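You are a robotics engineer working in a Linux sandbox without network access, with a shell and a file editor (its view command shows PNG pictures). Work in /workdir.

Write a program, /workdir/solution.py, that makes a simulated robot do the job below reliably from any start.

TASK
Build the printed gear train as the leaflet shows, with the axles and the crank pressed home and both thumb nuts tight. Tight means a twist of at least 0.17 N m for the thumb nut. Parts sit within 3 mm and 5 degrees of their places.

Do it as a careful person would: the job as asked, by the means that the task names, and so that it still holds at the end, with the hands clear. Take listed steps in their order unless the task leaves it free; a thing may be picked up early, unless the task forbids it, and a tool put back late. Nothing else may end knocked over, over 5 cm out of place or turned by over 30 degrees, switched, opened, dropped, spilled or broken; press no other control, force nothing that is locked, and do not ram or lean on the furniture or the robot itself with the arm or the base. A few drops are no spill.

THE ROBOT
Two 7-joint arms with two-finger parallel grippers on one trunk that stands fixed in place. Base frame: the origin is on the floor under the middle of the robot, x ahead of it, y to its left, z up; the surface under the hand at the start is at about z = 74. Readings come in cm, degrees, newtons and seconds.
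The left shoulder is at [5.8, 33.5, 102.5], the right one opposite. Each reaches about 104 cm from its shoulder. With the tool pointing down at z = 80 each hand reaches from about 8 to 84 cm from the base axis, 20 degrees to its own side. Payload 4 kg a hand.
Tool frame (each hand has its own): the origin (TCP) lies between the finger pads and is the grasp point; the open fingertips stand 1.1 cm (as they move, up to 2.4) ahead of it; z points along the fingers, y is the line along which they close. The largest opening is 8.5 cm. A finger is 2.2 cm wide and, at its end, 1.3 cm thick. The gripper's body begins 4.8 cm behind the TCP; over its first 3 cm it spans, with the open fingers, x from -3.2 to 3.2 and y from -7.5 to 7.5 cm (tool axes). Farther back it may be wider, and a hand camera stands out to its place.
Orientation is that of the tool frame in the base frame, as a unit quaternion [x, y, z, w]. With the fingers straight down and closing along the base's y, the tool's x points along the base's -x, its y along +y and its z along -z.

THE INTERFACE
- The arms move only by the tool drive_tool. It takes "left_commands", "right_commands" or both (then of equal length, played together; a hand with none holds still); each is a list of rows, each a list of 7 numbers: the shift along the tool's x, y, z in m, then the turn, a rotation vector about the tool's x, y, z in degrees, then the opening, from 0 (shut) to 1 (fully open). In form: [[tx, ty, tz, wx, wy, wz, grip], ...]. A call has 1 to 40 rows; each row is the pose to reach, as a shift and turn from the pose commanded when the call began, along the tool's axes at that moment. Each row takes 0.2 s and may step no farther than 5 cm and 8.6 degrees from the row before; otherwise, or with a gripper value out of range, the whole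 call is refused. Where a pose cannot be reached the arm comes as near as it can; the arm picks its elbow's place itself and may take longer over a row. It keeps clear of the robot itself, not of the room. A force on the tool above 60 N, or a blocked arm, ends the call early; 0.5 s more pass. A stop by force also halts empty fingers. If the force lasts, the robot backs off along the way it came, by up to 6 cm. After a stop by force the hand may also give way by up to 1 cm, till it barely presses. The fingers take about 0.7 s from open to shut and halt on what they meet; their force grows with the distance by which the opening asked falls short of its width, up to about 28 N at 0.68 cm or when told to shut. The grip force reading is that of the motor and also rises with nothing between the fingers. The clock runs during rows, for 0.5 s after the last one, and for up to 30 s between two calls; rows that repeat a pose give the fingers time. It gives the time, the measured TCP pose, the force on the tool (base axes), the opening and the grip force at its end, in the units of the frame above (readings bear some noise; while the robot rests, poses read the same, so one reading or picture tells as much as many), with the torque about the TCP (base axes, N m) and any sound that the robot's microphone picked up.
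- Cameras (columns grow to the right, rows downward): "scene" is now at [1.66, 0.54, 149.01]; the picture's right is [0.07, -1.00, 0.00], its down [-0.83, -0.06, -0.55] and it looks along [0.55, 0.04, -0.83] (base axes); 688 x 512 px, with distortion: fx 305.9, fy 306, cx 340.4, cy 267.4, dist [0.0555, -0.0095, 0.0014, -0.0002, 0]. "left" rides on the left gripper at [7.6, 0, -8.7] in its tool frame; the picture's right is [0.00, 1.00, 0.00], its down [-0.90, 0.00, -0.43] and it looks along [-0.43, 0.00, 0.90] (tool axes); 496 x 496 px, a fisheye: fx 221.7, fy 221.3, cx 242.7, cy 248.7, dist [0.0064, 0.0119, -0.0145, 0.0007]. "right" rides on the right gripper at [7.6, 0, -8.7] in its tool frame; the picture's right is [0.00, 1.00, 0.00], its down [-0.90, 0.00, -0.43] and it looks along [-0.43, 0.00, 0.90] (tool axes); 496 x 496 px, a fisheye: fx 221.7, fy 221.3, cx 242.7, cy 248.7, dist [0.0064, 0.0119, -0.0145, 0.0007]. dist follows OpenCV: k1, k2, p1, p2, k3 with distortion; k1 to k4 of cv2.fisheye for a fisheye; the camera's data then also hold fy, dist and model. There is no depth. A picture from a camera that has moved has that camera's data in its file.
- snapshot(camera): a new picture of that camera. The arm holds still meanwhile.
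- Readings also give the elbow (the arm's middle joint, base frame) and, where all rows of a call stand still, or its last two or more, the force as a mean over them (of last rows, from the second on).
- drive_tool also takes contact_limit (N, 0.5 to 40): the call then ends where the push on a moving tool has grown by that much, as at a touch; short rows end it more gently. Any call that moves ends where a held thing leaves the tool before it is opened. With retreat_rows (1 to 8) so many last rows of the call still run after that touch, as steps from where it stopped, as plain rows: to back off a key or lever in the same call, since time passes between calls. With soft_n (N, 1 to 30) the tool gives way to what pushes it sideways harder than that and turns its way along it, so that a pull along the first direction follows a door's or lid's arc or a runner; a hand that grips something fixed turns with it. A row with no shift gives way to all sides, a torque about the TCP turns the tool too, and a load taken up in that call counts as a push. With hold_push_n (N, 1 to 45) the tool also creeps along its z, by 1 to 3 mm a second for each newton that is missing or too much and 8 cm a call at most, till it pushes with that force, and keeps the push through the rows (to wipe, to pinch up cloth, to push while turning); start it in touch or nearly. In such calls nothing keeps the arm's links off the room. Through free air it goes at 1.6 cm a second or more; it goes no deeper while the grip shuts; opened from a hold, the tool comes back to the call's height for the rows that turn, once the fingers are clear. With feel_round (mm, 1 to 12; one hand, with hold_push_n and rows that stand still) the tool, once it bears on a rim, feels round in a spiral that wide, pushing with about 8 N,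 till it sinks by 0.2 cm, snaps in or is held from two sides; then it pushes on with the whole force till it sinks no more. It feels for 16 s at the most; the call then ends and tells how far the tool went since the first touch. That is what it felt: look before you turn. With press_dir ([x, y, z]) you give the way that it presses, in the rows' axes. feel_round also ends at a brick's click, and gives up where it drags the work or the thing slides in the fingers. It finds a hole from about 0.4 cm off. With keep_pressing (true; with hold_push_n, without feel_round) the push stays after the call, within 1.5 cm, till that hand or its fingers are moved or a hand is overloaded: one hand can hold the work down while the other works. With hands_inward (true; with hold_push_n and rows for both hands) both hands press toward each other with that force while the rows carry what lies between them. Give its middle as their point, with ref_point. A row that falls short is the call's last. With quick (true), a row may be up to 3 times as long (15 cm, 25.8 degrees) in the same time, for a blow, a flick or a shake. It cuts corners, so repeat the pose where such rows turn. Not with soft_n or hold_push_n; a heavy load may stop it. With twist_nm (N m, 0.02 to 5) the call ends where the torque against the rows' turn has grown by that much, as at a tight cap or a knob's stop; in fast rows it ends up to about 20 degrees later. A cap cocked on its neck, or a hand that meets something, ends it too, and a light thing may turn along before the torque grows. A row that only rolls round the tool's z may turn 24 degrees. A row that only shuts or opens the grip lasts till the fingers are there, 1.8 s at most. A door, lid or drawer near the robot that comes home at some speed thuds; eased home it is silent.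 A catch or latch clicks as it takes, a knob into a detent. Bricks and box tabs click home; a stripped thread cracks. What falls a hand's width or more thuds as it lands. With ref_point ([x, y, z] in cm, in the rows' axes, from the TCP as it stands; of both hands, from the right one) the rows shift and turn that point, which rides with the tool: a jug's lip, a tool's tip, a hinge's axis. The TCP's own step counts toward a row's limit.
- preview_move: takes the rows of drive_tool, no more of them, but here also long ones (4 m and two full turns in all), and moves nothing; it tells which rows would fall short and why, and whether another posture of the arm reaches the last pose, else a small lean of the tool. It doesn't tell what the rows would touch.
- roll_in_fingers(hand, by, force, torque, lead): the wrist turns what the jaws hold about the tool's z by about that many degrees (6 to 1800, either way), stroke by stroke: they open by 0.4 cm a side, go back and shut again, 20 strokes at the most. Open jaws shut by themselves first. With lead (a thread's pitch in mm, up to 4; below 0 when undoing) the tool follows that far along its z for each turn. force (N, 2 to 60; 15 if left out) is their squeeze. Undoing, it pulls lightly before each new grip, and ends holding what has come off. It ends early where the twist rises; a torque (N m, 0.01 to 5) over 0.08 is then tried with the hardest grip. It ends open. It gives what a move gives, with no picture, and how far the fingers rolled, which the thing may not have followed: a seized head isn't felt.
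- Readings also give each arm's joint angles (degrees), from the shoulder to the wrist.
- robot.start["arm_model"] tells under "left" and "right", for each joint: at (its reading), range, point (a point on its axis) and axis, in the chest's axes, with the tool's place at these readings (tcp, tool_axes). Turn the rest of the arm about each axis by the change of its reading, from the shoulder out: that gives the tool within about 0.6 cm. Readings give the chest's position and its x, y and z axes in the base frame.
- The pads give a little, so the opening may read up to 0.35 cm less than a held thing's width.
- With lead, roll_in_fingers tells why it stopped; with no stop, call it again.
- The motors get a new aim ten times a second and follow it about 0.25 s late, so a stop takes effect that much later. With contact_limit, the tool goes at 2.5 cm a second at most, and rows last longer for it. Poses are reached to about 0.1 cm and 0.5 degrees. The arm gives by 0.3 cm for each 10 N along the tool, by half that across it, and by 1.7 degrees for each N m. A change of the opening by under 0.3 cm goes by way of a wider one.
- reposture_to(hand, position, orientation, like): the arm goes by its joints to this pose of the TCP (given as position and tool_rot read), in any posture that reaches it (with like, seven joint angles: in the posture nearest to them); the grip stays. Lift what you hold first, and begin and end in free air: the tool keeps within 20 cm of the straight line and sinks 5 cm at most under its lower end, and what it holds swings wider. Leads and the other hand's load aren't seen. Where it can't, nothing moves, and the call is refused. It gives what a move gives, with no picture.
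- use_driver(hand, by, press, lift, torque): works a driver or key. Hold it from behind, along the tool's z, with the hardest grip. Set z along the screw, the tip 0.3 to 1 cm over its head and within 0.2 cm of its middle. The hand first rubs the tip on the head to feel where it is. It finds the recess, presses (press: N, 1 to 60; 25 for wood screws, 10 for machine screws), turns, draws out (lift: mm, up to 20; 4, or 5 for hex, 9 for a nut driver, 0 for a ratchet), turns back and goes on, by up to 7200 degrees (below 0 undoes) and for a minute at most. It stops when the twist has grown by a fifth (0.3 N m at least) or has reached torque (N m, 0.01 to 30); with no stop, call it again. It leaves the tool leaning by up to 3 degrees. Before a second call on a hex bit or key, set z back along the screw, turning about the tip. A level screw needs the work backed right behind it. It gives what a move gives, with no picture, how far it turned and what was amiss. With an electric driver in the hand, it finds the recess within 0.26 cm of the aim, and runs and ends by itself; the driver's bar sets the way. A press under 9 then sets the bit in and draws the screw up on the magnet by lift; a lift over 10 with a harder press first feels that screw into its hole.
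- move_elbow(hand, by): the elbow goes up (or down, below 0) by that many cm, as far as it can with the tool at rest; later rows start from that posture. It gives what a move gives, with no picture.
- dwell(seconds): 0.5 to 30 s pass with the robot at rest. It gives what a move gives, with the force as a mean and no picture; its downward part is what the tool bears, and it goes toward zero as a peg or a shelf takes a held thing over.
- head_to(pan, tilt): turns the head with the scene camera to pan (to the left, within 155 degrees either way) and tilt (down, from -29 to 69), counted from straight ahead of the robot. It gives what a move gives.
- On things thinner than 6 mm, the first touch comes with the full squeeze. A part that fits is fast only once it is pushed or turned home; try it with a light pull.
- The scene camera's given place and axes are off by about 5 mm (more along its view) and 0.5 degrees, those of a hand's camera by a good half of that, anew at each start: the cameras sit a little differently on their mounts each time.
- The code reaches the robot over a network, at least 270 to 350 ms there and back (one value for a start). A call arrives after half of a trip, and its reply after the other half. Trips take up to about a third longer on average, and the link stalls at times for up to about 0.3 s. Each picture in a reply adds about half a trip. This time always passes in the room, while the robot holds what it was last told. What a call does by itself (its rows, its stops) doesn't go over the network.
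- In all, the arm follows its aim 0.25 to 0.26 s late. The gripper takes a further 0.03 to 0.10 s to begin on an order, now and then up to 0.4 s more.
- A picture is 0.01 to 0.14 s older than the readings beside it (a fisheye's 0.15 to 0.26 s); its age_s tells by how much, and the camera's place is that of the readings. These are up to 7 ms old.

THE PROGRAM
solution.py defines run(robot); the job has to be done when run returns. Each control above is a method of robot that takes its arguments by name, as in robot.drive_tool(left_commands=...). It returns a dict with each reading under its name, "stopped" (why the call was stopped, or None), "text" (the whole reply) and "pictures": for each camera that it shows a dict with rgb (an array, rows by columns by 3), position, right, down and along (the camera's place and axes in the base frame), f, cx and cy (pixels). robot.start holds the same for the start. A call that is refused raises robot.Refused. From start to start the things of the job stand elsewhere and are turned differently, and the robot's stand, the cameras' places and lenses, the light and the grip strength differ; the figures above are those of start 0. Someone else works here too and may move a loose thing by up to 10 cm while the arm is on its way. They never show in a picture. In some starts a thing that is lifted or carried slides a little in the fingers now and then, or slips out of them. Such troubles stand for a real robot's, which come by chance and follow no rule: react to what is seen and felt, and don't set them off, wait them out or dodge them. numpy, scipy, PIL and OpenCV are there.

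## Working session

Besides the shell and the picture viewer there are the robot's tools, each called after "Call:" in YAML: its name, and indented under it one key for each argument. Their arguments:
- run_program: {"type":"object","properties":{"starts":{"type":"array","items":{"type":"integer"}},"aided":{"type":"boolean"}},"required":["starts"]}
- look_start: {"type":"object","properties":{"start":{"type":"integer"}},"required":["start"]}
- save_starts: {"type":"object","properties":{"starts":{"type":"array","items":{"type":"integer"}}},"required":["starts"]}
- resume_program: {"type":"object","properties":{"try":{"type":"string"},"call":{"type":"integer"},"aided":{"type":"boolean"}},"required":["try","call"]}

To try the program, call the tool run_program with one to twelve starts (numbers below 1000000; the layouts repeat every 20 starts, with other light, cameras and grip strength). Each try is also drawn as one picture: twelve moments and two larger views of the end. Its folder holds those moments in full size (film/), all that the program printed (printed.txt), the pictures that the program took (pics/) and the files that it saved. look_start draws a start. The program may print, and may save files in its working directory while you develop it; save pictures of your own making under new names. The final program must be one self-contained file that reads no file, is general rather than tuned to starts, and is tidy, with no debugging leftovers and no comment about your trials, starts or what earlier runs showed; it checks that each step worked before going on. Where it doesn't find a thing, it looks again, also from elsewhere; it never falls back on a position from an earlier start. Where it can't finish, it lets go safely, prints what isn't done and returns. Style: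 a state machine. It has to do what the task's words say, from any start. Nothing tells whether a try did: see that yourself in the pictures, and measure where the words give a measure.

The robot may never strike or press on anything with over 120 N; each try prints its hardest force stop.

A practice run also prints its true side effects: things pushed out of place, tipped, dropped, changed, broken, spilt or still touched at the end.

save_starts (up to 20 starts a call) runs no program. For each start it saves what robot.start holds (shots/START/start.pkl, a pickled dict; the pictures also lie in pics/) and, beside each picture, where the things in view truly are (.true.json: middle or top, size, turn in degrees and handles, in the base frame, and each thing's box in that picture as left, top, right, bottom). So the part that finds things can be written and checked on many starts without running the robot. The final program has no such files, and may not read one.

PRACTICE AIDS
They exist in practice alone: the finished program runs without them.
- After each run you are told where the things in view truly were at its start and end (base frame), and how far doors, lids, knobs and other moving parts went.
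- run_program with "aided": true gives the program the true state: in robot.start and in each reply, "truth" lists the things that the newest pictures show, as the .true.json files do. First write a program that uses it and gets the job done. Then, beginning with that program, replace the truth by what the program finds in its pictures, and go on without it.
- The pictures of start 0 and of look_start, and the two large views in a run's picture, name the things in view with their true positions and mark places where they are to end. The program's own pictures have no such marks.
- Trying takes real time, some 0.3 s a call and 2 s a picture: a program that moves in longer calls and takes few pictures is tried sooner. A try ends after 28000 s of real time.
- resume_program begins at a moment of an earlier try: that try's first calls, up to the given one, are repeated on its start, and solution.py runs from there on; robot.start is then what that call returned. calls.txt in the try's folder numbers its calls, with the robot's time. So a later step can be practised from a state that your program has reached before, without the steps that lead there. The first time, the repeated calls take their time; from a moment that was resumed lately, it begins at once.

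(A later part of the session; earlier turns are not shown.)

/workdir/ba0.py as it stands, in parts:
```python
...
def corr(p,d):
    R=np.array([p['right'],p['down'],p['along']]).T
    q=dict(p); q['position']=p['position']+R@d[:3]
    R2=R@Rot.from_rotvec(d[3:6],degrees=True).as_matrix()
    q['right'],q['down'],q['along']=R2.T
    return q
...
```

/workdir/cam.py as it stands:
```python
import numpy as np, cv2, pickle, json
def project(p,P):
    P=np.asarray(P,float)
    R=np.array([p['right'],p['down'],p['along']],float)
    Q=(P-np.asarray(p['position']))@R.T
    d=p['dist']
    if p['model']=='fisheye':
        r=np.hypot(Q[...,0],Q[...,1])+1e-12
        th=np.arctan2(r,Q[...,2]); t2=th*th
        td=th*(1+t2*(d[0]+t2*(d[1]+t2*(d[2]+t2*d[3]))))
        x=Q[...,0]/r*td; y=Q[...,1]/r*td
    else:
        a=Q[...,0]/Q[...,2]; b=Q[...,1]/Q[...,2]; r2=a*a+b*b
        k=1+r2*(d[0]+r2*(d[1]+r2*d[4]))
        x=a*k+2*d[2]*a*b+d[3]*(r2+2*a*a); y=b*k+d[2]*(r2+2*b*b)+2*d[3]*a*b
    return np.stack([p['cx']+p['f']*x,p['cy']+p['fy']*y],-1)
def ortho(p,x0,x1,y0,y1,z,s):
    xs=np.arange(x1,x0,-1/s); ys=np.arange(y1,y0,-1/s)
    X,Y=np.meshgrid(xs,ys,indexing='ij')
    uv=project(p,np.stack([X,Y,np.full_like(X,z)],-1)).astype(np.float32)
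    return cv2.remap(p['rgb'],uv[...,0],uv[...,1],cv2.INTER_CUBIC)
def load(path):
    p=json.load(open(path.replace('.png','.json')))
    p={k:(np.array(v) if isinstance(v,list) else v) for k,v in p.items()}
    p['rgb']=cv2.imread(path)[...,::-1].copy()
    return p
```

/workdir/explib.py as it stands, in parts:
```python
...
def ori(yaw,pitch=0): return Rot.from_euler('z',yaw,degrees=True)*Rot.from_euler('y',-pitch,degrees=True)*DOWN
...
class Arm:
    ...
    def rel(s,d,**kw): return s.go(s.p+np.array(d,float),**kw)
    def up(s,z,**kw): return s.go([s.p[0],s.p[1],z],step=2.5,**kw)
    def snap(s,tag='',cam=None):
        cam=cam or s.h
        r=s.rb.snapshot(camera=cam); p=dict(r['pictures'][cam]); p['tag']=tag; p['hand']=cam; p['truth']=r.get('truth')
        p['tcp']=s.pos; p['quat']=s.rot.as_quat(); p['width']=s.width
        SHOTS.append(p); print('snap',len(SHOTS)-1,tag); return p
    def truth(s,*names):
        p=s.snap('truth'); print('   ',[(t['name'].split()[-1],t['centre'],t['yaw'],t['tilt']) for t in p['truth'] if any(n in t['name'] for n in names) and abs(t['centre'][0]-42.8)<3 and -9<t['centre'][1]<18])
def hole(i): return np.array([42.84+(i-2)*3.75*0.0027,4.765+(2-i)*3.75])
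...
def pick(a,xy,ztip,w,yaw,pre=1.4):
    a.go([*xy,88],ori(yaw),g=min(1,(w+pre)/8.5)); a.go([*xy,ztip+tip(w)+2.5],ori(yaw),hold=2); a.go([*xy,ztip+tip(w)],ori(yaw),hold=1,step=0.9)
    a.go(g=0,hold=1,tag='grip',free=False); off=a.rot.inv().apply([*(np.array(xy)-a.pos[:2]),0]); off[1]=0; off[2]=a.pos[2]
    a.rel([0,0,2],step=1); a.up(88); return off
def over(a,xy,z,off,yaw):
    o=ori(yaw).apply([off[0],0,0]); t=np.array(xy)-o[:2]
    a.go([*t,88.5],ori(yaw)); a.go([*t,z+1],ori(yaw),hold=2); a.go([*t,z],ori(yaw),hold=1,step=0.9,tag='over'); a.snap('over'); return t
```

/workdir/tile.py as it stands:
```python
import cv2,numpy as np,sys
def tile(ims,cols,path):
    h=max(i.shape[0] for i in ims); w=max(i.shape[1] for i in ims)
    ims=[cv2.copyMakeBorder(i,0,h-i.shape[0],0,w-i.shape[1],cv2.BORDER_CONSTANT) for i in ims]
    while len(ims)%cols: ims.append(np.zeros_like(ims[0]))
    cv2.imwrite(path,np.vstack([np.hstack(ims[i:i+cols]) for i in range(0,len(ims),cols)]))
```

```bash
cd /workdir; cat > pr.sh <<'E'
#!/bin/bash
d=$(ls -d runs/$1_* | head -1)
sed 's/  */ /g; s/\[ /[/g' $d/printed.txt | cut -c1-${2:-500}
E
./pr.sh 008 | grep -v "^snap\|^grip" | sed 's/ M=\[[^]]*\]//; s/the force on the tool changed.*got/TOUCH/; s/he force on the tool changed by as much as was asked.*/TOUCH/'
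```

```text
over dt=1.5 p=[42.86 12.25 82.44] e=[0.04 -0.02 -0.05] er=[0.1 -0.1 0. ] F=[-0.5 0.2 0.3] w=0.8 
touch dt=3.0 p=[42.77 12.31 81.9 ] e=[-0.06 0.04 0.43] er=[0.1 -0.1 0.2] F=[0.4 -0.9 0. ] w=0.8 : tTOUCH
feel dt=3.7 p=[42.79 12.23 81.21] e=[0.02 -0.08 -0.69] er=[0.4 0.2 -0.2] F=[0.7 0.1 0.6] w=0.8 : it sank and bears again, or is held from two sides; the commanded pose is now th ['the left tool went since the first touch: [0.04, -0.08, -0.57]', 'heard: snap']
over dt=1.5 p=[42.78 8.44 82.39] e=[-0.05 0.01 -0.04] er=[0. 0. 0.] F=[0.8 -0.4 -0.6] w=0.8 
touch dt=2.6 p=[42.88 8.36 82.14] e=[0.07 -0.07 0.72] er=[0. 0. 0.] F=[-0.3 0. 0.1] w=0.8 : tTOUCH
feel dt=3.3 p=[42.87 8.31 81.17] e=[-0.01 -0.05 -0.97] er=[0.3 0.8 -0.2] F=[0.8 -0.8 0.1] w=0.8 : it sank and bears again, or is held from two sides; the commanded pose is now th ['the left tool went since the first touch: [0.0, -0.04, -0.94]', 'heard: snap']
over dt=1.6 p=[42.85 4.67 82.52] e=[0.01 -0.06 0.05] er=[0.1 0.1 0. ] F=[0.9 -0.3 -0.3] w=0.77 
touch dt=2.8 p=[42.86 4.77 82.09] e=[0.02 0.06 0.6 ] er=[-0.1 0.2 0. ] F=[-1.9 0. -1. ] w=0.77 : tTOUCH
feel dt=3.9 p=[42.8 4.69 81.17] e=[-0.06 -0.08 -0.92] er=[0.5 -0.5 -0. ] F=[-0.1 -0.4 0.3] w=0.77 : it sank and bears again, or is held from two sides; the commanded pose is now th ['the left tool went since the first touch: [-0.07, -0.07, -0.65]', 'heard: snap']
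over dt=1.5 p=[42.81 1.04 82.49] e=[-0.04 -0.07 0.04] er=[-0.2 0.1 0. ] F=[-0.6 0.4 0.1] w=0.79 
touch dt=3.4 p=[42.82 1.12 81.83] e=[-0.02 0.03 0.37] er=[-0.2 0.1 0. ] F=[0.1 -0.9 -1. ] w=0.79 ): tTOUCH
feel dt=7.4 p=[42.88 0.92 81.16] e=[0.06 -0.2 -0.67] er=[0.4 0.4 0.2] F=[-0.7 -0.2 -0.6] w=0.79 : it sank and bears again, or is held from two sides; the commanded pose is now th ['the left tool went since the first touch: [0.04, -0.19, -0.55]', 'heard: snap']
over dt=1.5 p=[42.86 -2.75 82.49] e=[-0. -0.01 -0.02] er=[0.1 -0.1 0.4] F=[0.7 -0.6 -0.4] w=0.8 
touch dt=3.2 p=[42.8 -2.77 81.93] e=[-0.06 -0.02 0.43] er=[0.1 -0.1 0.3] F=[-0.5 -0.2 0.1] w=0.8 : tTOUCH
feel dt=3.8 p=[42.87 -2.86 81.25] e=[0.07 -0.09 -0.68] er=[0.7 0.4 -0.3] F=[0.4 1.1 -0.4] w=0.8 : it sank and bears again, or is held from two sides; the commanded pose is now th ['the left tool went since the first touch: [0.0, -0.08, -0.58]', 'heard: snap']
 [('axle', [42.8, 12.2, 77.9], 89.0, 1), ('axle', [42.8, 8.4, 77.9], 91.0, 1), ('axle', [42.8, 4.7, 77.9], 88.0, 0), ('axle', [42.8, 0.9, 77.9], 92.0, 2)]
over dt=1.5 p=[42.89 1.16 83.87] e=[0.04 0.15 -0.02] er=[0.1 0.1 0.1] F=[0.1 -0.2 -0.6] w=1.62 
touch dt=2.3 p=[42.92 1.11 83.63] e=[0.06 0.05 1.05] er=[0.1 0.1 0.1] F=[-0.1 0.5 0.4] w=1.62 : tTOUCH
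feel dt=18.9 p=[42.94 0.95 78.86] e=[0.02 -0.16 -4.75] er=[0.1 1.7 0.1] F=[-0.5 0.4 0.2] w=1.62 : it sank and bears again, or is held from two sides; the commanded pose is now th ['the left tool went since the first touch: [-0.03, -0.07, -4.77]']
down dt=1.5 p=[42.88 0.93 78.86] e=[0.03 -0.08 0.37] er=[0.1 1.1 0.2] F=[-0.4 0.1 -1.4] w=1.62 : tTOUCH
 [('spacer', [42.9, 1.0, 76.9], 86.0, 0), ('axle', [42.8, 12.2, 77.9], 89.0, 1), ('axle', [42.8, 8.4, 77.9], 91.0, 1), ('axle', [42.8, 4.7, 77.9], 88.0, 0), ('axle', [42.9, 1.0, 77.9], 98.0, 2)]
over dt=1.5 p=[42.85 12.36 87.26] e=[0.03 0.07 -0.06] er=[0.4 -0.2 0. ] F=[0.5 -0.4 -0.1] w=1.41 
touch dt=2.6 p=[42.85 12.36 87.06] e=[0.02 0.04 1.06] er=[0.3 -0.2 0. ] F=[-0.2 -0.5 0.8] w=1.41 : tTOUCH
feel dt=9.7 p=[42.78 12.09 82.29] e=[-0.07 -0.27 -4.73] er=[0.4 0.2 -0.2] F=[0.1 -0.4 -0.1] w=1.41 : it sank and bears again, or is held from two sides; the commanded pose is now th ['the left tool went since the first touch: [-0.16, -0.21, -4.76]']
down dt=1.3 p=[42.79 12.11 82.29] e=[-0.03 -0.18 0.37] er=[0.7 0.2 -0.2] F=[-0.1 0.8 0.6] w=1.41 : tTOUCH
 [('pinion', [42.8, 12.2, 79.0], -116.0, 0), ('spacer', [42.9, 1.0, 76.9], 86.0, 0), ('axle', [42.8, 12.2, 77.9], 90.0, 1), ('axle', [42.8, 8.4, 77.9], 91.0, 1), ('axle', [42.8, 4.7, 77.9], 88.0, 0), ('axle', [42.9, 1.0, 77.9], 98.0, 2)]
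over dt=1.5 p=[42.83 4.88 83.75] e=[-0.01 0.02 -0.07] er=[0.2 0.1 -0.1] F=[-0.4 0. 0. ] w=1.61 
touch dt=2.3 p=[42.91 4.88 83.47] e=[0.07 0.02 0.98] er=[-0.4 -0. -0. ] F=[-0.2 0.1 -0.3] w=1.61 ): tTOUCH
feel dt=5.1 p=[42.84 4.82 78.76] e=[-0.07 -0.06 -4.71] er=[0.1 0.1 0.1] F=[-0.4 0.2 -0.4] w=1.61 ): it sank and bears again, or is held from two sides; the commanded pose is now t ['the right tool went since the first touch: [-0.07, -0.11, -4.6]']
down dt=1.5 p=[42.85 4.84 78.76] e=[0.01 -0.02 0.34] er=[-0.2 0.1 -0. ] F=[-0.6 -0.1 -0.1] w=1.61 ): tTOUCH
 [('pinion', [42.8, 12.2, 79.0], -116.0, 0), ('spacer', [42.8, 4.8, 76.4], 161.0, 0), ('spacer', [42.9, 1.0, 76.9], 86.0, 0), ('axle', [42.8, 12.2, 77.9], 90.0, 1), ('axle', [42.8, 8.4, 77.9], 91.0, 1), ('axle', [42.9, 4.8, 77.9], 88.0, 3), ('axle', [42.9, 1.0, 77.9], 98.0, 2)]
over dt=1.5 p=[42.9 -2.72 84.4 ] e=[0.04 0.05 0.03] er=[0.2 0. -0. ] F=[0.2 -0.6 -1.3] w=1.62 
touch dt=2.6 p=[42.89 -2.74 83.99] e=[0.02 0.02 0.91] er=[0.1 0. -0. ] F=[-0.8 -0.6 0.6] w=1.62 ): tTOUCH
feel dt=5.4 p=[42.85 -2.82 79.32] e=[-0.04 -0.08 -4.64] er=[-0.6 0.2 0. ] F=[0.2 0.2 0.6] w=1.62 ): it sank and bears again, or is held from two sides; the commanded pose is now t ['the right tool went since the first touch: [-0.12, -0.11, -4.57]']
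down dt=1.5 p=[42.86 -2.82 79.32] e=[-0. -0.05 0.35] er=[-0.3 0.2 -0. ] F=[0.5 0.1 0.4] w=1.62 ): tTOUCH
 [('pinion', [42.8, 12.2, 79.0], -116.0, 0), ('spacer', [42.8, 4.8, 76.4], 161.0, 0), ('spacer', [42.9, 1.0, 76.9], 86.0, 0), ('spacer', [42.8, -2.7, 77.4], 162.0, 0), ('axle', [42.8, 12.2, 77.9], 90.0, 1), ('axle', [42.8, 8.4, 77.9], 91.0, 1), ('axle', [42.9, 4.8, 77.9], 88.0, 2), ('axle', [42.9, 1.0, 77.9], 98.0, 2)]
over dt=1.5 p=[42.87 8.52 84.23] e=[0.04 -0.02 -0.16] er=[-0.1 -0.2 -0. ] F=[1. -0.7 -0.2] w=2.92 
touch dt=4.1 p=[42.79 8.47 82.89] e=[-0.05 -0.07 -0.14] er=[-0.1 -0.2 -0. ] F=[0.7 -0.7 -0.6] w=2.92 
down dt=2.7 p=[42.85 8.49 80.99] e=[0.02 -0.05 2. ] er=[-0.1 -0.2 -0. ] F=[-0.4 0.2 -1. ] w=2.92 ): tTOUCH
 [('pinion', [42.8, 12.2, 79.0], -116.0, 0), ('gear', [42.8, 8.4, 77.7], 60.0, 3), ('spacer', [42.8, 4.8, 76.4], 161.0, 0), ('spacer', [42.9, 1.0, 76.9], 86.0, 0), ('spacer', [42.8, -2.7, 77.4], 162.0, 0), ('axle', [42.8, 12.2, 77.9], 90.0, 1), ('axle', [42.8, 8.4, 77.9], 91.0, 1), ('axle', [42.9, 4.8, 77.9], 88.0, 2), ('axle', [42.9, 1.0, 77.9], 98.0, 2)]
real 445.9975209236145
```

```bash
cd /workdir; cat > sh.py <<'E'
import sys,glob; sys.path.insert(0,'/workdir')
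from tile import *; from pin import *
def shots(run): return pickle.load(open(glob.glob(f'/workdir/runs/{run}_*/shots.pkl')[0],'rb'))
def show(S,idx,cols=4,box=(130,360,153,333),f=2.6,out='/workdir/v/a.png'):
    ims=[]
    for i in idx:
        im=cv2.resize(S[i]['rgb'][box[0]:box[1],box[2]:box[3],::-1],None,fx=f,fy=f,interpolation=cv2.INTER_CUBIC); cv2.putText(im,f"{i} {S[i]['tag']}",(5,20),0,.7,(0,0,255),2); ims.append(im)
    tile(ims,cols,out)
E
python3 -c "
from sh import *
show(shots('008'),[6,7,8,10,12,15,18,19])"
```

```text
(no output)
```

View /workdir/v/a.png

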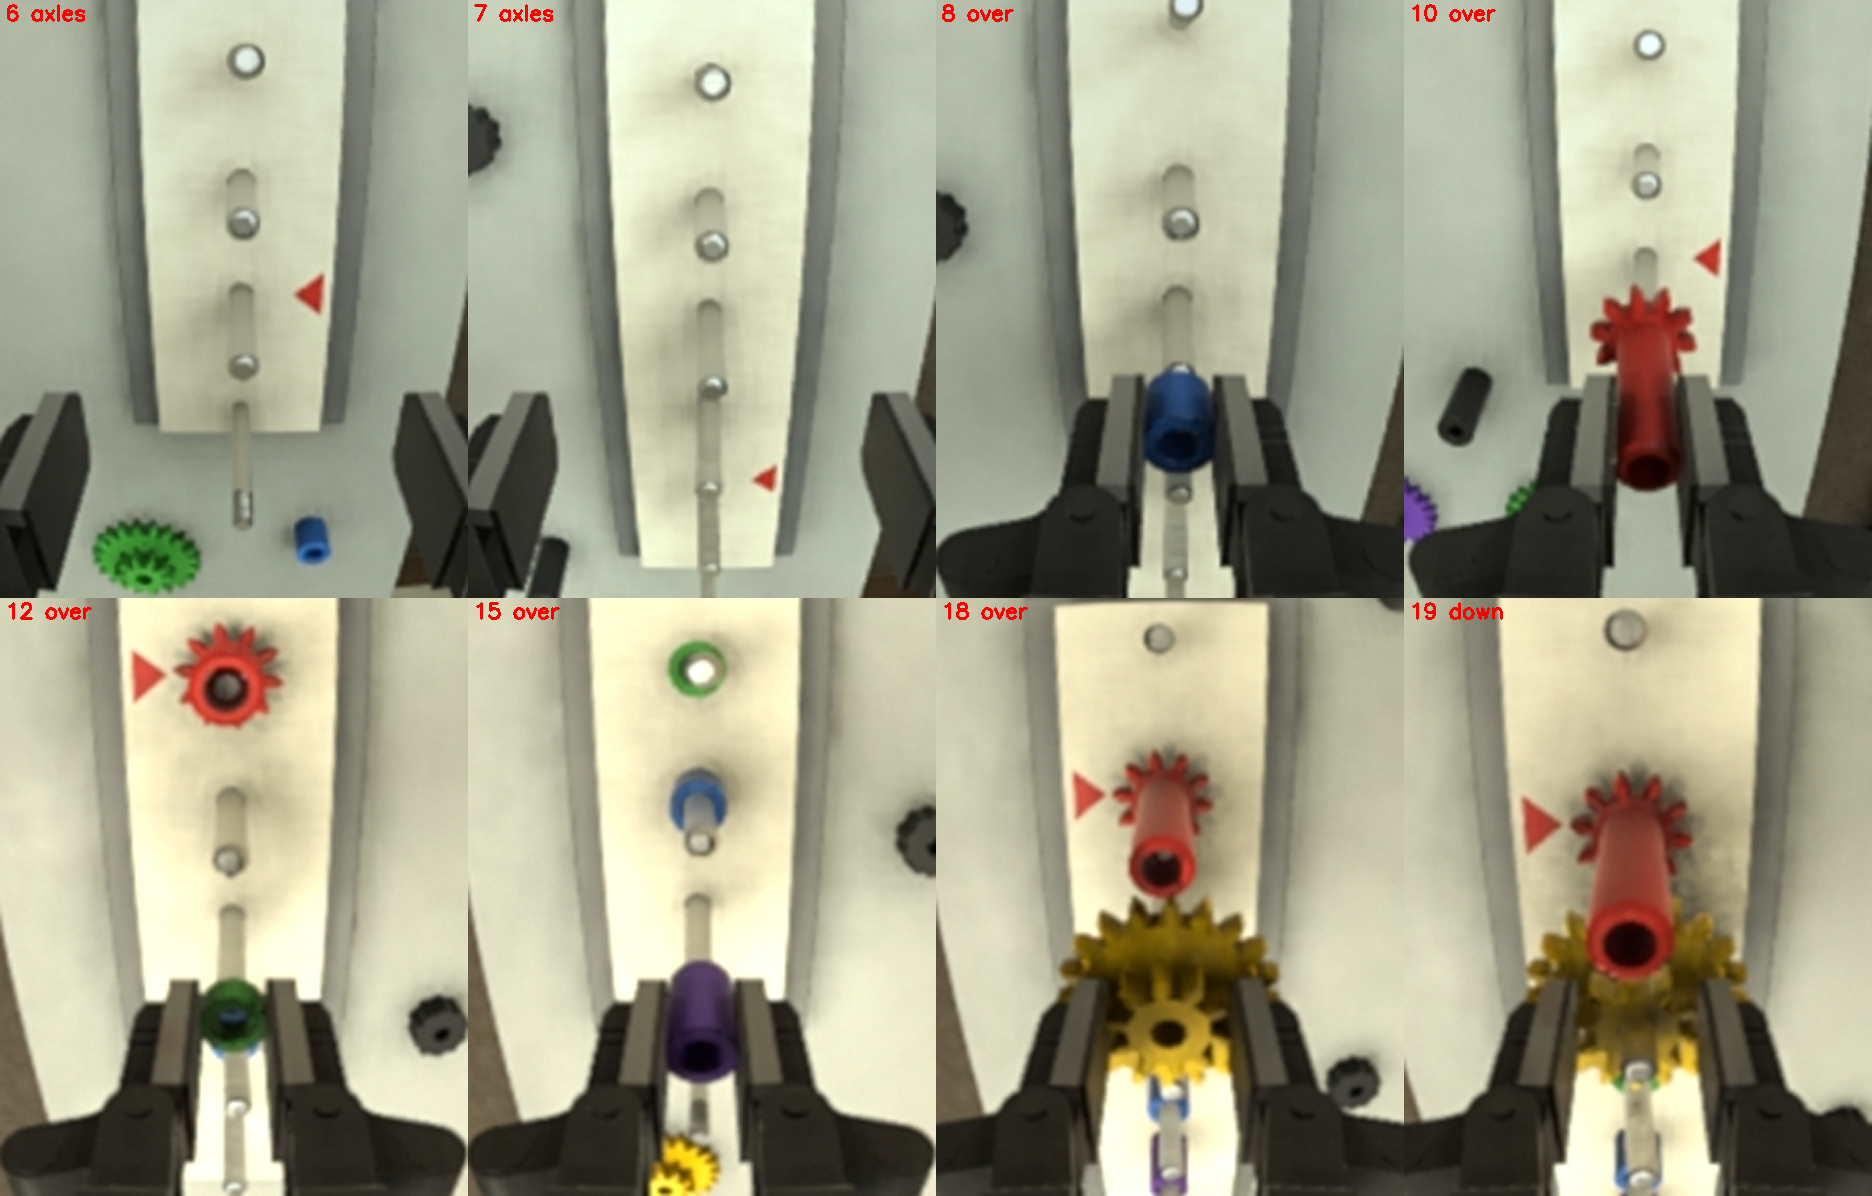

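```bash
cd /workdir; cat > orth.py <<'E'
from sh import *
from ba0 import corr
X=np.load('/workdir/ba0.npy')
def cal(p): return corr(p,X[:6] if p['hand']=='left' else X[6:12])
def grid(p,x0,x1,y0,y1,z,s,step=1):
    o=ortho(p,x0,x1,y0,y1,z,s)[...,::-1].copy()
    for x in np.arange(np.ceil(x0),x1,step):
        for y in np.arange(np.ceil(y0),y1,step):
            cv2.circle(o,(int((y1-y)*s),int((x1-x)*s)),1,(255,0,0),-1)
        cv2.putText(o,'%g'%x,(0,int((x1-x)*s)+4),0,.4,(255,0,0),1)
    for y in np.arange(np.ceil(y0),y1,step): cv2.putText(o,'%g'%y,(int((y1-y)*s)-8,10),0,.4,(255,0,0),1)
    return o
E
python3 - <<'E'
from orth import *
S=shots('005')
a=np.vstack([grid(cal(S[i]),62,66.5,-11,18,76.3,60) for i in (12,35)])
b=np.hstack([grid(cal(S[37]),62,70,-27,-20,75.5,62),grid(cal(S[39]),62,70,-27,-20,75.5,62),grid(cal(S[40]),65,73,-20,-13,75.2,62),grid(cal(S[34]),47,55,-4,3,75.2,62)])
b=cv2.resize(b,(a.shape[1],b.shape[0]))
cv2.imwrite('v/a.png',np.vstack([a,b]))
E
```

```text
(no output)
```

View /workdir/v/a.png

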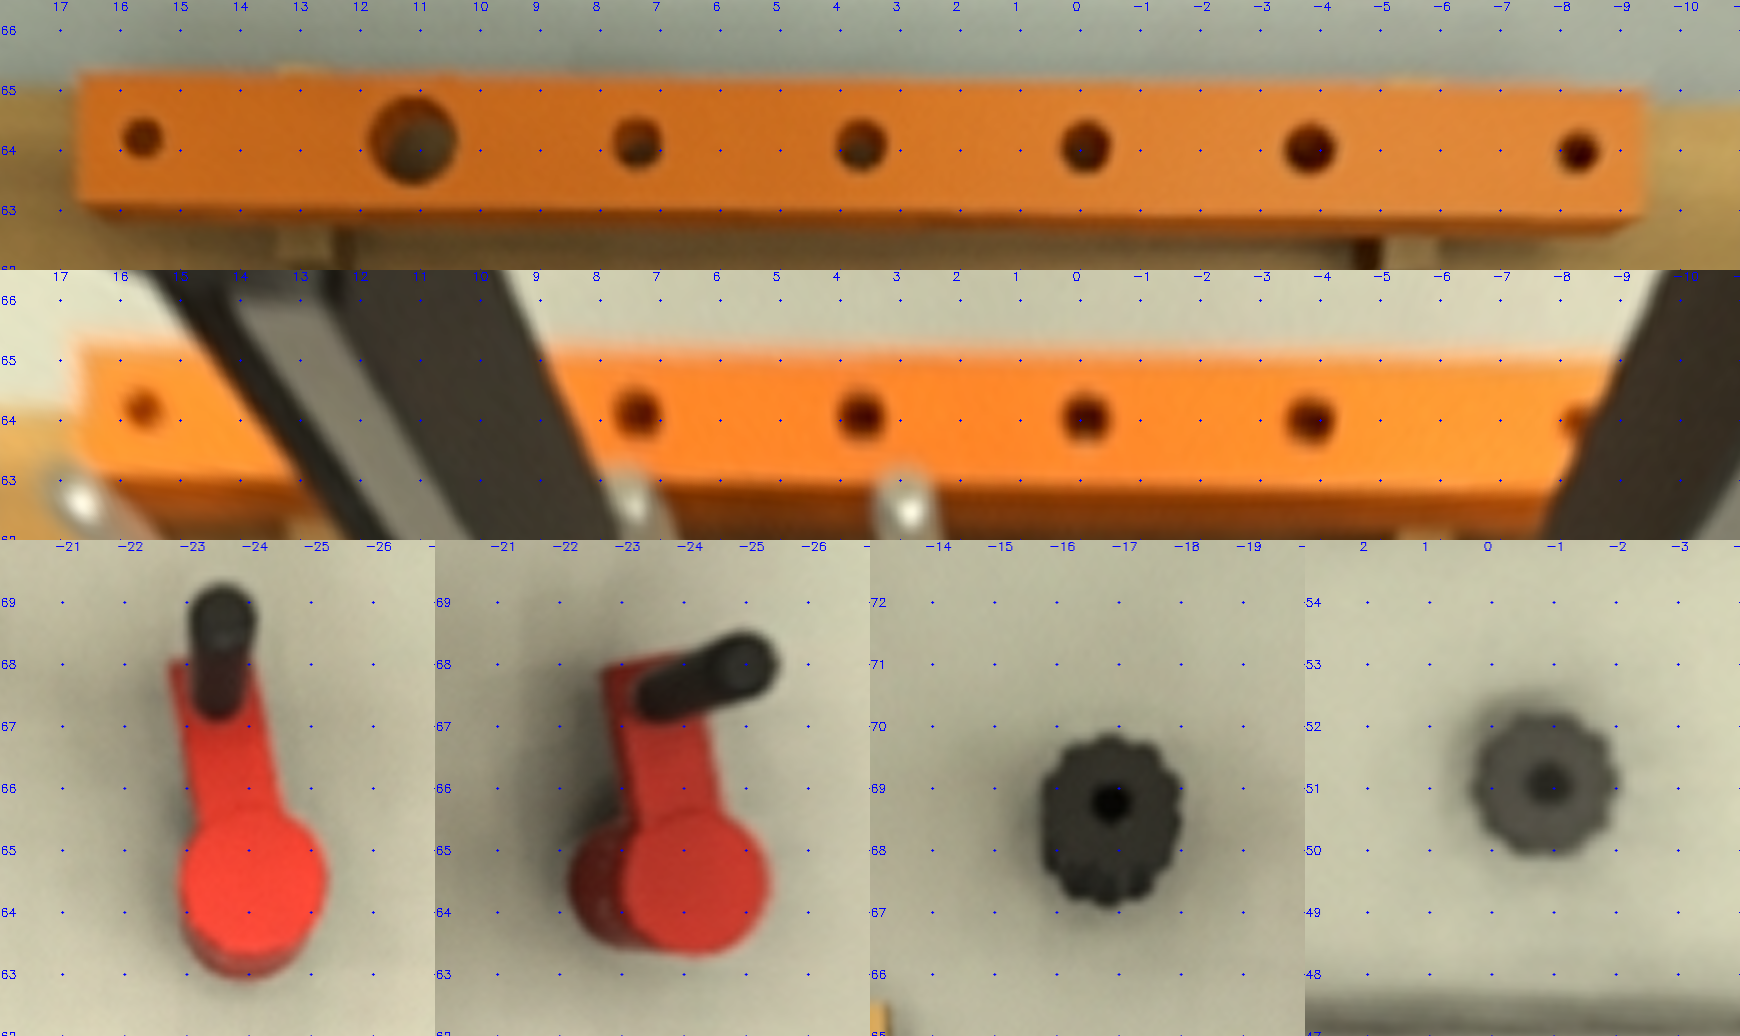

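```bash
cd /workdir; cat explib.py - > solution.py <<'E'
def mesh(a,t,zs,yaw):
    for k,d in enumerate((0,4.5,9,13.5,18,2,7,11)):
        if k: a.go([*t,zs+1.05],ori(yaw+last)); a.go([*t,zs+1.05],ori(yaw+d))
        last=d
        a.go([*t,zs-0.3],ori(yaw+d),step=0.2,contact_limit=2.5,tag='m%g'%d)
        if a.pos[2]<zs+0.3: return
def go(L,R):
    R.go(hold=2);L.go(hold=2)
    R.go([*hole(1),88],ori(-90),g=0.45); R.go([*hole(1),80.15],hold=2,step=2); R.go(g=0,hold=1,free=False,tag='grip')
    mesh(R,hole(1),79.3,-90); R.go(g=0.45,hold=1); R.up(88,hold=2); R.truth('axle','pinion','double')
    for a,xy,zt,w,yaw,i,zb in ((L,(47.3,27.4),75.0,2.8,90,2,0.9),(R,(57.2,-28.8),75.0,2.8,-90,3,1.8),(L,(56.8,27.5),74.15,5.3,90,4,2.7)):
        (R if a is L else L).go([45,-30 if a is L else 35,98],ori(-45 if a is L else 45))
        off=pick(a,xy,zt,w,yaw); t=over(a,hole(i),off[2]+6.75+0.3,off,yaw)
        a.rel([0,0,-1.3],n=13,contact_limit=2,tag='touch')
        if a.r['stopped']: a.go(hold=3,hold_push_n=8,feel_round=4,tag='feel'); a.up(a.pos[2]+0.5)
        mesh(a,t,off[2]+1.95+zb,yaw); a.snap('down')
        a.go(g=(w+1)/8.5,hold=1); a.up(88,hold=2); a.truth('axle','pinion','double','output')
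    for xy,i in (((50.4,19.0),-1.2),((64.8,25.9),5.2)):
        off=pick(L,xy,75.8,1.6,90); t=over(L,hole(i),off[2]+7.9+0.3,off,90)
        L.rel([0,0,-1.3],n=13,contact_limit=2,tag='touch')
        if L.r['stopped']: L.go(hold=3,hold_push_n=8,feel_round=4,tag='feel')
        L.go([*t,off[2]+1.95-0.3],ori(90),step=0.4,contact_limit=4,tag='down')
        L.go(g=0.3,hold=1); L.up(88,hold=2)
    for y in (18,10,2): L.go([42.84,y,86],ori(90),g=0.8,hold=3); L.snap('axles')
    L.truth('axle','pillar','pinion')
    off=pick(L,(64.07,3.65),75.0,2.2,89.47); L.snap('bridge')
    t=over(L,hole(2),off[2]+6.45+0.4,off,90.16)
    L.rel([0,0,-2.7],n=27,contact_limit=2,tag='touch'); L.snap('touch'); L.truth('axle','bridge','pinion')
E
```

```text
(no output)
```

Call:
resume_program:
  try: "008_start0"
  call: 159
  aided: true

```text
start 0: the program ran to its end; ended at 554 s after 134 calls; force stops 0; side effects: gt bridge is still touched; picture: runs/009_start0/film.png
truly, at the start (base frame, cm): gear train base middle [42.8, 4.7, 77.9], turned -90.0 degrees; bridge pillar middle [64.8, 25.9, 75.9], turned -136.0 degrees; bridge pillar middle [50.4, 19.0, 75.9], turned 145.0 degrees; drive pinion middle [46.1, 36.4, 77.0], turned -116.0 degrees; double gear middle [41.1, -18.2, 74.9], turned 62.0 degrees; double gear middle [47.3, 27.4, 74.9], turned 69.0 degrees; gear spacer middle [40.8, -25.9, 74.4], turned 161.0 degrees; double gear middle [57.2, -28.8, 74.9], turned 100.0 degrees; gear spacer middle [39.3, 25.4, 74.9], turned 86.0 degrees; output gear middle [56.8, 27.5, 74.5], turned 66.0 degrees; gear spacer middle [50.4, -19.5, 75.3], turned 162.0 degrees; gear bridge middle [64.1, 3.6, 75.9], turned -91.0 degrees; steel axle middle [59.1,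 16.7, 77.4], turned 89.0 degrees; steel axle middle [59.1, 13.1, 77.4], turned 89.0 degrees; steel axle middle [59.0, 9.5, 77.4], turned 89.0 degrees; steel axle middle [59.0, 5.9, 77.4], turned 89.0 degrees
truly, at the end (base frame, cm): gear train base middle [42.8, 4.7, 77.9], turned -90.0 degrees; bridge pillar middle [42.8, -7.3, 77.9], turned -136.0 degrees; bridge pillar middle [42.8, 16.7, 77.9], turned 145.0 degrees; drive pinion middle [46.1, 36.4, 77.0], turned -116.0 degrees; double gear middle [42.8, 8.5, 76.9], turned 59.0 degrees; double gear middle [42.8, 4.7, 77.8], turned 70.0 degrees; double gear middle [42.9, 1.0, 78.5], turned 100.0 degrees; gear spacer middle [53.2, 5.0, 74.8], turned 65.0 degrees; output gear middle [42.8, -2.7, 79.2], turned 66.0 degrees; gear bridge middle [42.9, 4.8, 81.1], turned -90.0 degrees; steel axle middle [42.7, 12.2, 77.9], turned 90.0 degrees; steel axle middle [42.8, 1.0, 77.9], turned 97.0 degrees; steel axle middle [42.8, -2.8, 77.9], turned 98.0 degrees; thumb nut middle [51.0, -1.0, 74.6], turned 2.0 degrees; thumb nut middle [68.8, -17.0, 74.6], turned -89.0 degrees; hand crank middle [65.7, -23.9, 75.9], turned 11.0 degrees
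 0.6 -0.4 -0. ] F=[ 0.6  0.5 -0.2] M=[0.02, 0.0, -0.01] w=1.6 : it sank and bears again, or is held from two sides; the commanded pose is now th ['the left tool went since the first touch: [-0.04, -0.05, -0.01]']
down    dt=1.4 p=[42.73 16.7  80.21] e=[-0.08 -0.03  0.32] er=[ 0.3 -0.   0. ] F=[-0.6 -0.2  0.9] M=[0.02, -0.02, 0.01] w=1.6 : the force on the tool changed by as much as was asked; the commanded pose now li 
grip    dt=1.6 p=[64.88 25.91 78.17] e=[ 0.07  0.   -0.02] er=[ 0.1 -0.3 -0. ] F=[0.5 0.2 1.1] M=[0.01, 0.02, 0.0] w=1.55  
over    dt=1.5 p=[42.85 -7.22 86.44] e=[-0.02  0.01  0.07] er=[ 0.2 -0.1  0. ] F=[ 0.2 -0.2  0.3] M=[0.01, -0.02, 0.01] w=1.55  
snap 11 over
touch   dt=2.7 p=[42.94 -7.3  85.98] e=[ 0.08 -0.08  0.88] er=[ 0.2 -0.1 -0. ] F=[0.4 0.  0.6] M=[0.0, 0.03, 0.01] w=1.55 : the force on the tool changed by as much as was asked; the commanded pose now li 
feel    dt=5.9 p=[42.83 -7.36 80.19] e=[-0.11 -0.06 -5.76] er=[-0.2  0.2 -0.2] F=[-0.1  1.2  0.4] M=[0.04, -0.03, -0.02] w=1.55 : it sank and bears again, or is held from two sides; the commanded pose is now th ['the left tool went since the first touch: [-0.11, -0.05, -5.77]']
down    dt=1.3 p=[42.83 -7.35 80.19] e=[-0.04 -0.12  0.37] er=[ 0.2 -0.  -0.2] F=[ 0.1  0.8 -0.1] M=[0.01, 0.0, 0.02] w=1.55 : the force on the tool changed by as much as was asked; the commanded pose now li 
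snap 12 axles
snap 13 axles
snap 14 axles
snap 15 truth
    [('pillar', [42.8, -7.3, 77.9], -136.0, 0), ('pillar', [42.8, 16.7, 77.9], 145.0, 0), ('axle', [42.7, 12.2, 77.9], 90.0, 2), ('axle', [42.8, 8.5, 78.0], 102.0, 1), ('axle', [42.8, 4.8, 77.9], 90.0, 1), ('axle', [42.9, 1.0, 77.9], 97.0, 1)]
grip    dt=1.8 p=[64.08  3.75 77.41] e=[0.01 0.06 0.01] er=[ 0.1 -0.2  0.1] F=[-0.5  0.2 -0.4] M=[-0.06, 0.0, -0.02] w=2.17  
snap 16 bridge
over    dt=1.4 p=[42.85  4.89 84.26] e=[0.01 0.02 0.  ] er=[-0. -0.  0.] F=[ 0.4  0.3 -0.2] M=[-0.02, -0.02, -0.01] w=2.17  
snap 17 over
touch   dt=5.4 p=[42.86  4.9  82.58] e=[0.02 0.03 1.02] er=[-0. -0.  0.] F=[0.4 0.3 0.4] M=[0.01, 0.01, 0.02] w=2.17 ): the force on the tool changed by as much as was asked; the commanded pose now l 
snap 18 touch
snap 19 truth
    [('pillar', [42.8, -7.3, 77.9], -136.0, 0), ('pillar', [42.8, 16.7, 77.9], 145.0, 0), ('bridge', [42.9, 4.8, 81.1], -90.0, 0), ('axle', [42.7, 12.2, 77.9], 90.0, 2), ('axle', [42.8, 8.5, 78.0], 102.0, 1), ('axle', [42.8, 4.7, 77.9], 90.0, 1), ('axle', [42.8, 1.0, 77.9], 97.0, 1)]
real 343.78201174736023
```

```bash
cd /workdir; ls runs; cat > pr.sh <<'E'
#!/bin/bash
d=$(ls -d runs/$1_* | head -1)
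sed 's/  */ /g; s/\[ /[/g; s/)*: the force on the tool changed by as much as was asked[^[]*/TOUCH /; s/)*: it sank and bears again[^[]*/SANK /; s/the \(left\|right\) tool went since the first touch: //' $d/printed.txt | cut -c1-${2:-600}
E
./pr.sh 009 | grep -v "^snap" | sed 's/ M=\[[^]]*\]//'
```

```text
002_start1
003_start1
004_start0
005_start0
006_start0
007_start0
008_start0
009_start0
grip dt=1.6 p=[42.84 8.51 80.24] e=[0.02 0. 0.12] er=[0. 0. -0.] F=[-0.4 0.1 3.6] w=0.81 
m0 dt=1.4 p=[42.83 8.52 80.24] e=[0. 0. 1.24] er=[0.1 0.2 -0. ] F=[0.8 -0.2 0.3] w=0.81 TOUCH 
m4.5 dt=1.6 p=[42.81 8.52 80.26] e=[-0.02 0. 1.26] er=[-0. 0.2 0.1] F=[-0.1 -0.6 -0.5] w=0.81 TOUCH 
m9 dt=1.5 p=[42.81 8.55 80.26] e=[-0.02 0.04 1.26] er=[-0.1 0.1 0.1] F=[-1. -0.1 -0.6] w=0.81 TOUCH 
m13.5 dt=1.4 p=[42.79 8.55 80.26] e=[-0.04 0.04 1.26] er=[-0.1 -0.2 0.1] F=[-0.8 -1.3 -0.1] w=0.81 TOUCH 
m18 dt=1.5 p=[42.8 8.5 80.28] e=[-0.03 -0.02 1.28] er=[0.4 0.1 -0.2] F=[-1.6 0.1 0.2] w=0.81 TOUCH 
m2 dt=1.5 p=[42.8 8.52 80.28] e=[-0.03 0. 1.28] er=[0.1 0.1 0.3] F=[-2.4 2.2 -0.7] w=0.81 TOUCH 
m7 dt=1.5 p=[42.79 8.53 80.29] e=[-0.04 0.01 1.29] er=[-0.1 -0.1 -0.5] F=[-1.1 0. 0.5] w=0.81 TOUCH 
m11 dt=1.4 p=[42.82 8.53 80.29] e=[-0.01 0.01 1.29] er=[-0. 0.2 0.2] F=[-3.6 0.1 -0.6] w=0.81 TOUCH 
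 [('gear', [42.8, 8.5, 76.9], 62.0, 0), ('axle', [42.7, 12.2, 77.9], 90.0, 2), ('axle', [42.8, 8.5, 78.0], 102.0, 1), ('axle', [42.9, 4.7, 77.9], 90.0, 2), ('axle', [42.8, 0.9, 77.9], 97.0, 1)]
grip dt=1.5 p=[47.3 27.44 77.4 ] e=[0. 0.03 0.03] er=[-0.1 0. 0.1] F=[-0.2 0.1 -0.2] w=2.94 
over dt=1.5 p=[42.79 4.72 84.37] e=[-0.05 -0.08 -0.08] er=[0. 0. -0.2] F=[0.7 0. 0.4] w=2.94 
touch dt=4.0 p=[42.74 4.82 83.14] e=[-0.08 0.04 0.02] er=[0. 0. -0.1] F=[0.6 0.1 -0.5] w=2.94 
m0 dt=4.1 p=[42.77 4.84 80.29] e=[-0.07 0.04 0.34] er=[-0.2 0. -0.2] F=[0.8 -1.5 0.5] w=2.94 TOUCH 
 [('gear', [42.8, 8.5, 76.9], 61.0, 0), ('gear', [42.8, 4.8, 77.8], 68.0, 0), ('axle', [42.7, 12.2, 77.9], 90.0, 2), ('axle', [42.8, 8.5, 78.0], 102.0, 1), ('axle', [42.8, 4.8, 77.9], 90.0, 2), ('axle', [42.8, 0.9, 77.9], 97.0, 1)]
grip dt=1.7 p=[57.22 -28.89 77.44] e=[0.02 -0.05 0.06] er=[0. 0. 0.] F=[-0.9 0. 0.5] w=2.91 
over dt=1.5 p=[42.91 0.95 84.52] e=[0.06 0.03 0.03] er=[0. 0. 0.1] F=[0.2 0.1 -1.6] w=2.91 
touch dt=4.1 p=[42.81 0.91 83.2 ] e=[-0.06 -0.03 -0. ] er=[0. 0. 0.] F=[0.6 -0.5 0. ] w=2.91 
m0 dt=3.5 p=[42.89 0.87 81.12] e=[0.04 -0.05 0.23] er=[0. 0. 0.1] F=[0.1 -1. 1. ] w=2.91 dTOUCH 
 [('gear', [42.8, 8.5, 76.9], 60.0, 0), ('gear', [42.8, 4.8, 77.8], 70.0, 0), ('gear', [42.9, 1.0, 78.5], 100.0, 2), ('axle', [42.7, 12.2, 77.9], 90.0, 2), ('axle', [42.8, 8.5, 78.0], 102.0, 1), ('axle', [42.8, 4.8, 77.9], 90.0, 2), ('axle', [42.9, 1.0, 77.9], 97.0, 1)]
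grip dt=1.6 p=[56.84 27.49 76.13] e=[0.04 -0. -0. ] er=[-0. -0.1 0.1] F=[0.3 0.7 -0.9] w=5.45 
over dt=1.5 p=[42.87 -2.67 83.18] e=[0.01 0.08 0. ] er=[-0. -0. 0.1] F=[0. 1.3 -0.7] w=5.45 
touch dt=2.7 p=[42.95 -2.84 82.79] e=[0.09 -0.13 0.91] er=[-0. -0. 0.] F=[-1.3 0.9 -0.1] w=5.45 TOUCH 
feel dt=3.4 p=[42.91 -2.91 80.83] e=[-0.04 -0.07 -1.96] er=[0.4 0.4 -0.1] F=[0.1 1. 1.1] w=5.45 SANK ['[-0.1, 0.0, -1.92]']
m0 dt=1.8 p=[42.84 -2.78 80.84] e=[-0.02 -0.03 0.36] er=[0.1 0.2 0. ] F=[0.1 -0.8 0.4] w=5.45 TOUCH 
 [('gear', [42.8, 8.5, 76.9], 60.0, 0), ('gear', [42.8, 4.8, 77.8], 70.0, 0), ('gear', [42.9, 1.0, 78.5], 100.0, 2), ('gear', [42.8, -2.7, 79.2], 66.0, 0), ('axle', [42.7, 12.2, 77.9], 90.0, 2), ('axle', [42.8, 8.5, 78.0], 102.0, 1), ('axle', [42.8, 4.8, 77.9], 90.0, 2), ('axle', [42.9, 1.0, 77.9], 97.0, 1)]
grip dt=1.6 p=[50.51 18.96 78.24] e=[0.07 -0.02 0.02] er=[0.1 0.3 0. ] F=[-0.5 0.1 0.4] w=1.6 
over dt=1.5 p=[42.71 16.7 86.34] e=[-0.1 -0.03 -0.1 ] er=[0.1 0.1 0.2] F=[0.5 -0.2 1. ] w=1.6 
touch dt=2.8 p=[42.81 16.77 85.96] e=[0.03 0.05 0.85] er=[0.1 0.1 0.1] F=[-0.8 -1.2 0.3] w=1.6 TOUCH 
feel dt=12.3 p=[42.72 16.71 80.21] e=[-0.09 -0.06 -5.73] er=[0.6 -0.4 -0. ] F=[0.6 0.5 -0.2] w=1.6 SANK ['[-0.04, -0.05, -0.01]']
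down dt=1.4 p=[42.73 16.7 80.21] e=[-0.08 -0.03 0.32] er=[0.3 -0. 0. ] F=[-0.6 -0.2 0.9] w=1.6 TOUCH 
grip dt=1.6 p=[64.88 25.91 78.17] e=[0.07 0. -0.02] er=[0.1 -0.3 -0. ] F=[0.5 0.2 1.1] w=1.55 
over dt=1.5 p=[42.85 -7.22 86.44] e=[-0.02 0.01 0.07] er=[0.2 -0.1 0. ] F=[0.2 -0.2 0.3] w=1.55 
touch dt=2.7 p=[42.94 -7.3 85.98] e=[0.08 -0.08 0.88] er=[0.2 -0.1 -0. ] F=[0.4 0. 0.6] w=1.55 TOUCH 
feel dt=5.9 p=[42.83 -7.36 80.19] e=[-0.11 -0.06 -5.76] er=[-0.2 0.2 -0.2] F=[-0.1 1.2 0.4] w=1.55 SANK ['[-0.11, -0.05, -5.77]']
down dt=1.3 p=[42.83 -7.35 80.19] e=[-0.04 -0.12 0.37] er=[0.2 -0. -0.2] F=[0.1 0.8 -0.1] w=1.55 TOUCH 
 [('pillar', [42.8, -7.3, 77.9], -136.0, 0), ('pillar', [42.8, 16.7, 77.9], 145.0, 0), ('axle', [42.7, 12.2, 77.9], 90.0, 2), ('axle', [42.8, 8.5, 78.0], 102.0, 1), ('axle', [42.8, 4.8, 77.9], 90.0, 1), ('axle', [42.9, 1.0, 77.9], 97.0, 1)]
grip dt=1.8 p=[64.08 3.75 77.41] e=[0.01 0.06 0.01] er=[0.1 -0.2 0.1] F=[-0.5 0.2 -0.4] w=2.17 
over dt=1.4 p=[42.85 4.89 84.26] e=[0.01 0.02 0. ] er=[-0. -0. 0.] F=[0.4 0.3 -0.2] w=2.17 
touch dt=5.4 p=[42.86 4.9 82.58] e=[0.02 0.03 1.02] er=[-0. -0. 0.] F=[0.4 0.3 0.4] w=2.17 TOUCH 
 [('pillar', [42.8, -7.3, 77.9], -136.0, 0), ('pillar', [42.8, 16.7, 77.9], 145.0, 0), ('bridge', [42.9, 4.8, 81.1], -90.0, 0), ('axle', [42.7, 12.2, 77.9], 90.0, 2), ('axle', [42.8, 8.5, 78.0], 102.0, 1), ('axle', [42.8, 4.7, 77.9], 90.0, 1), ('axle', [42.8, 1.0, 77.9], 97.0, 1)]
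real 343.78201174736023
```

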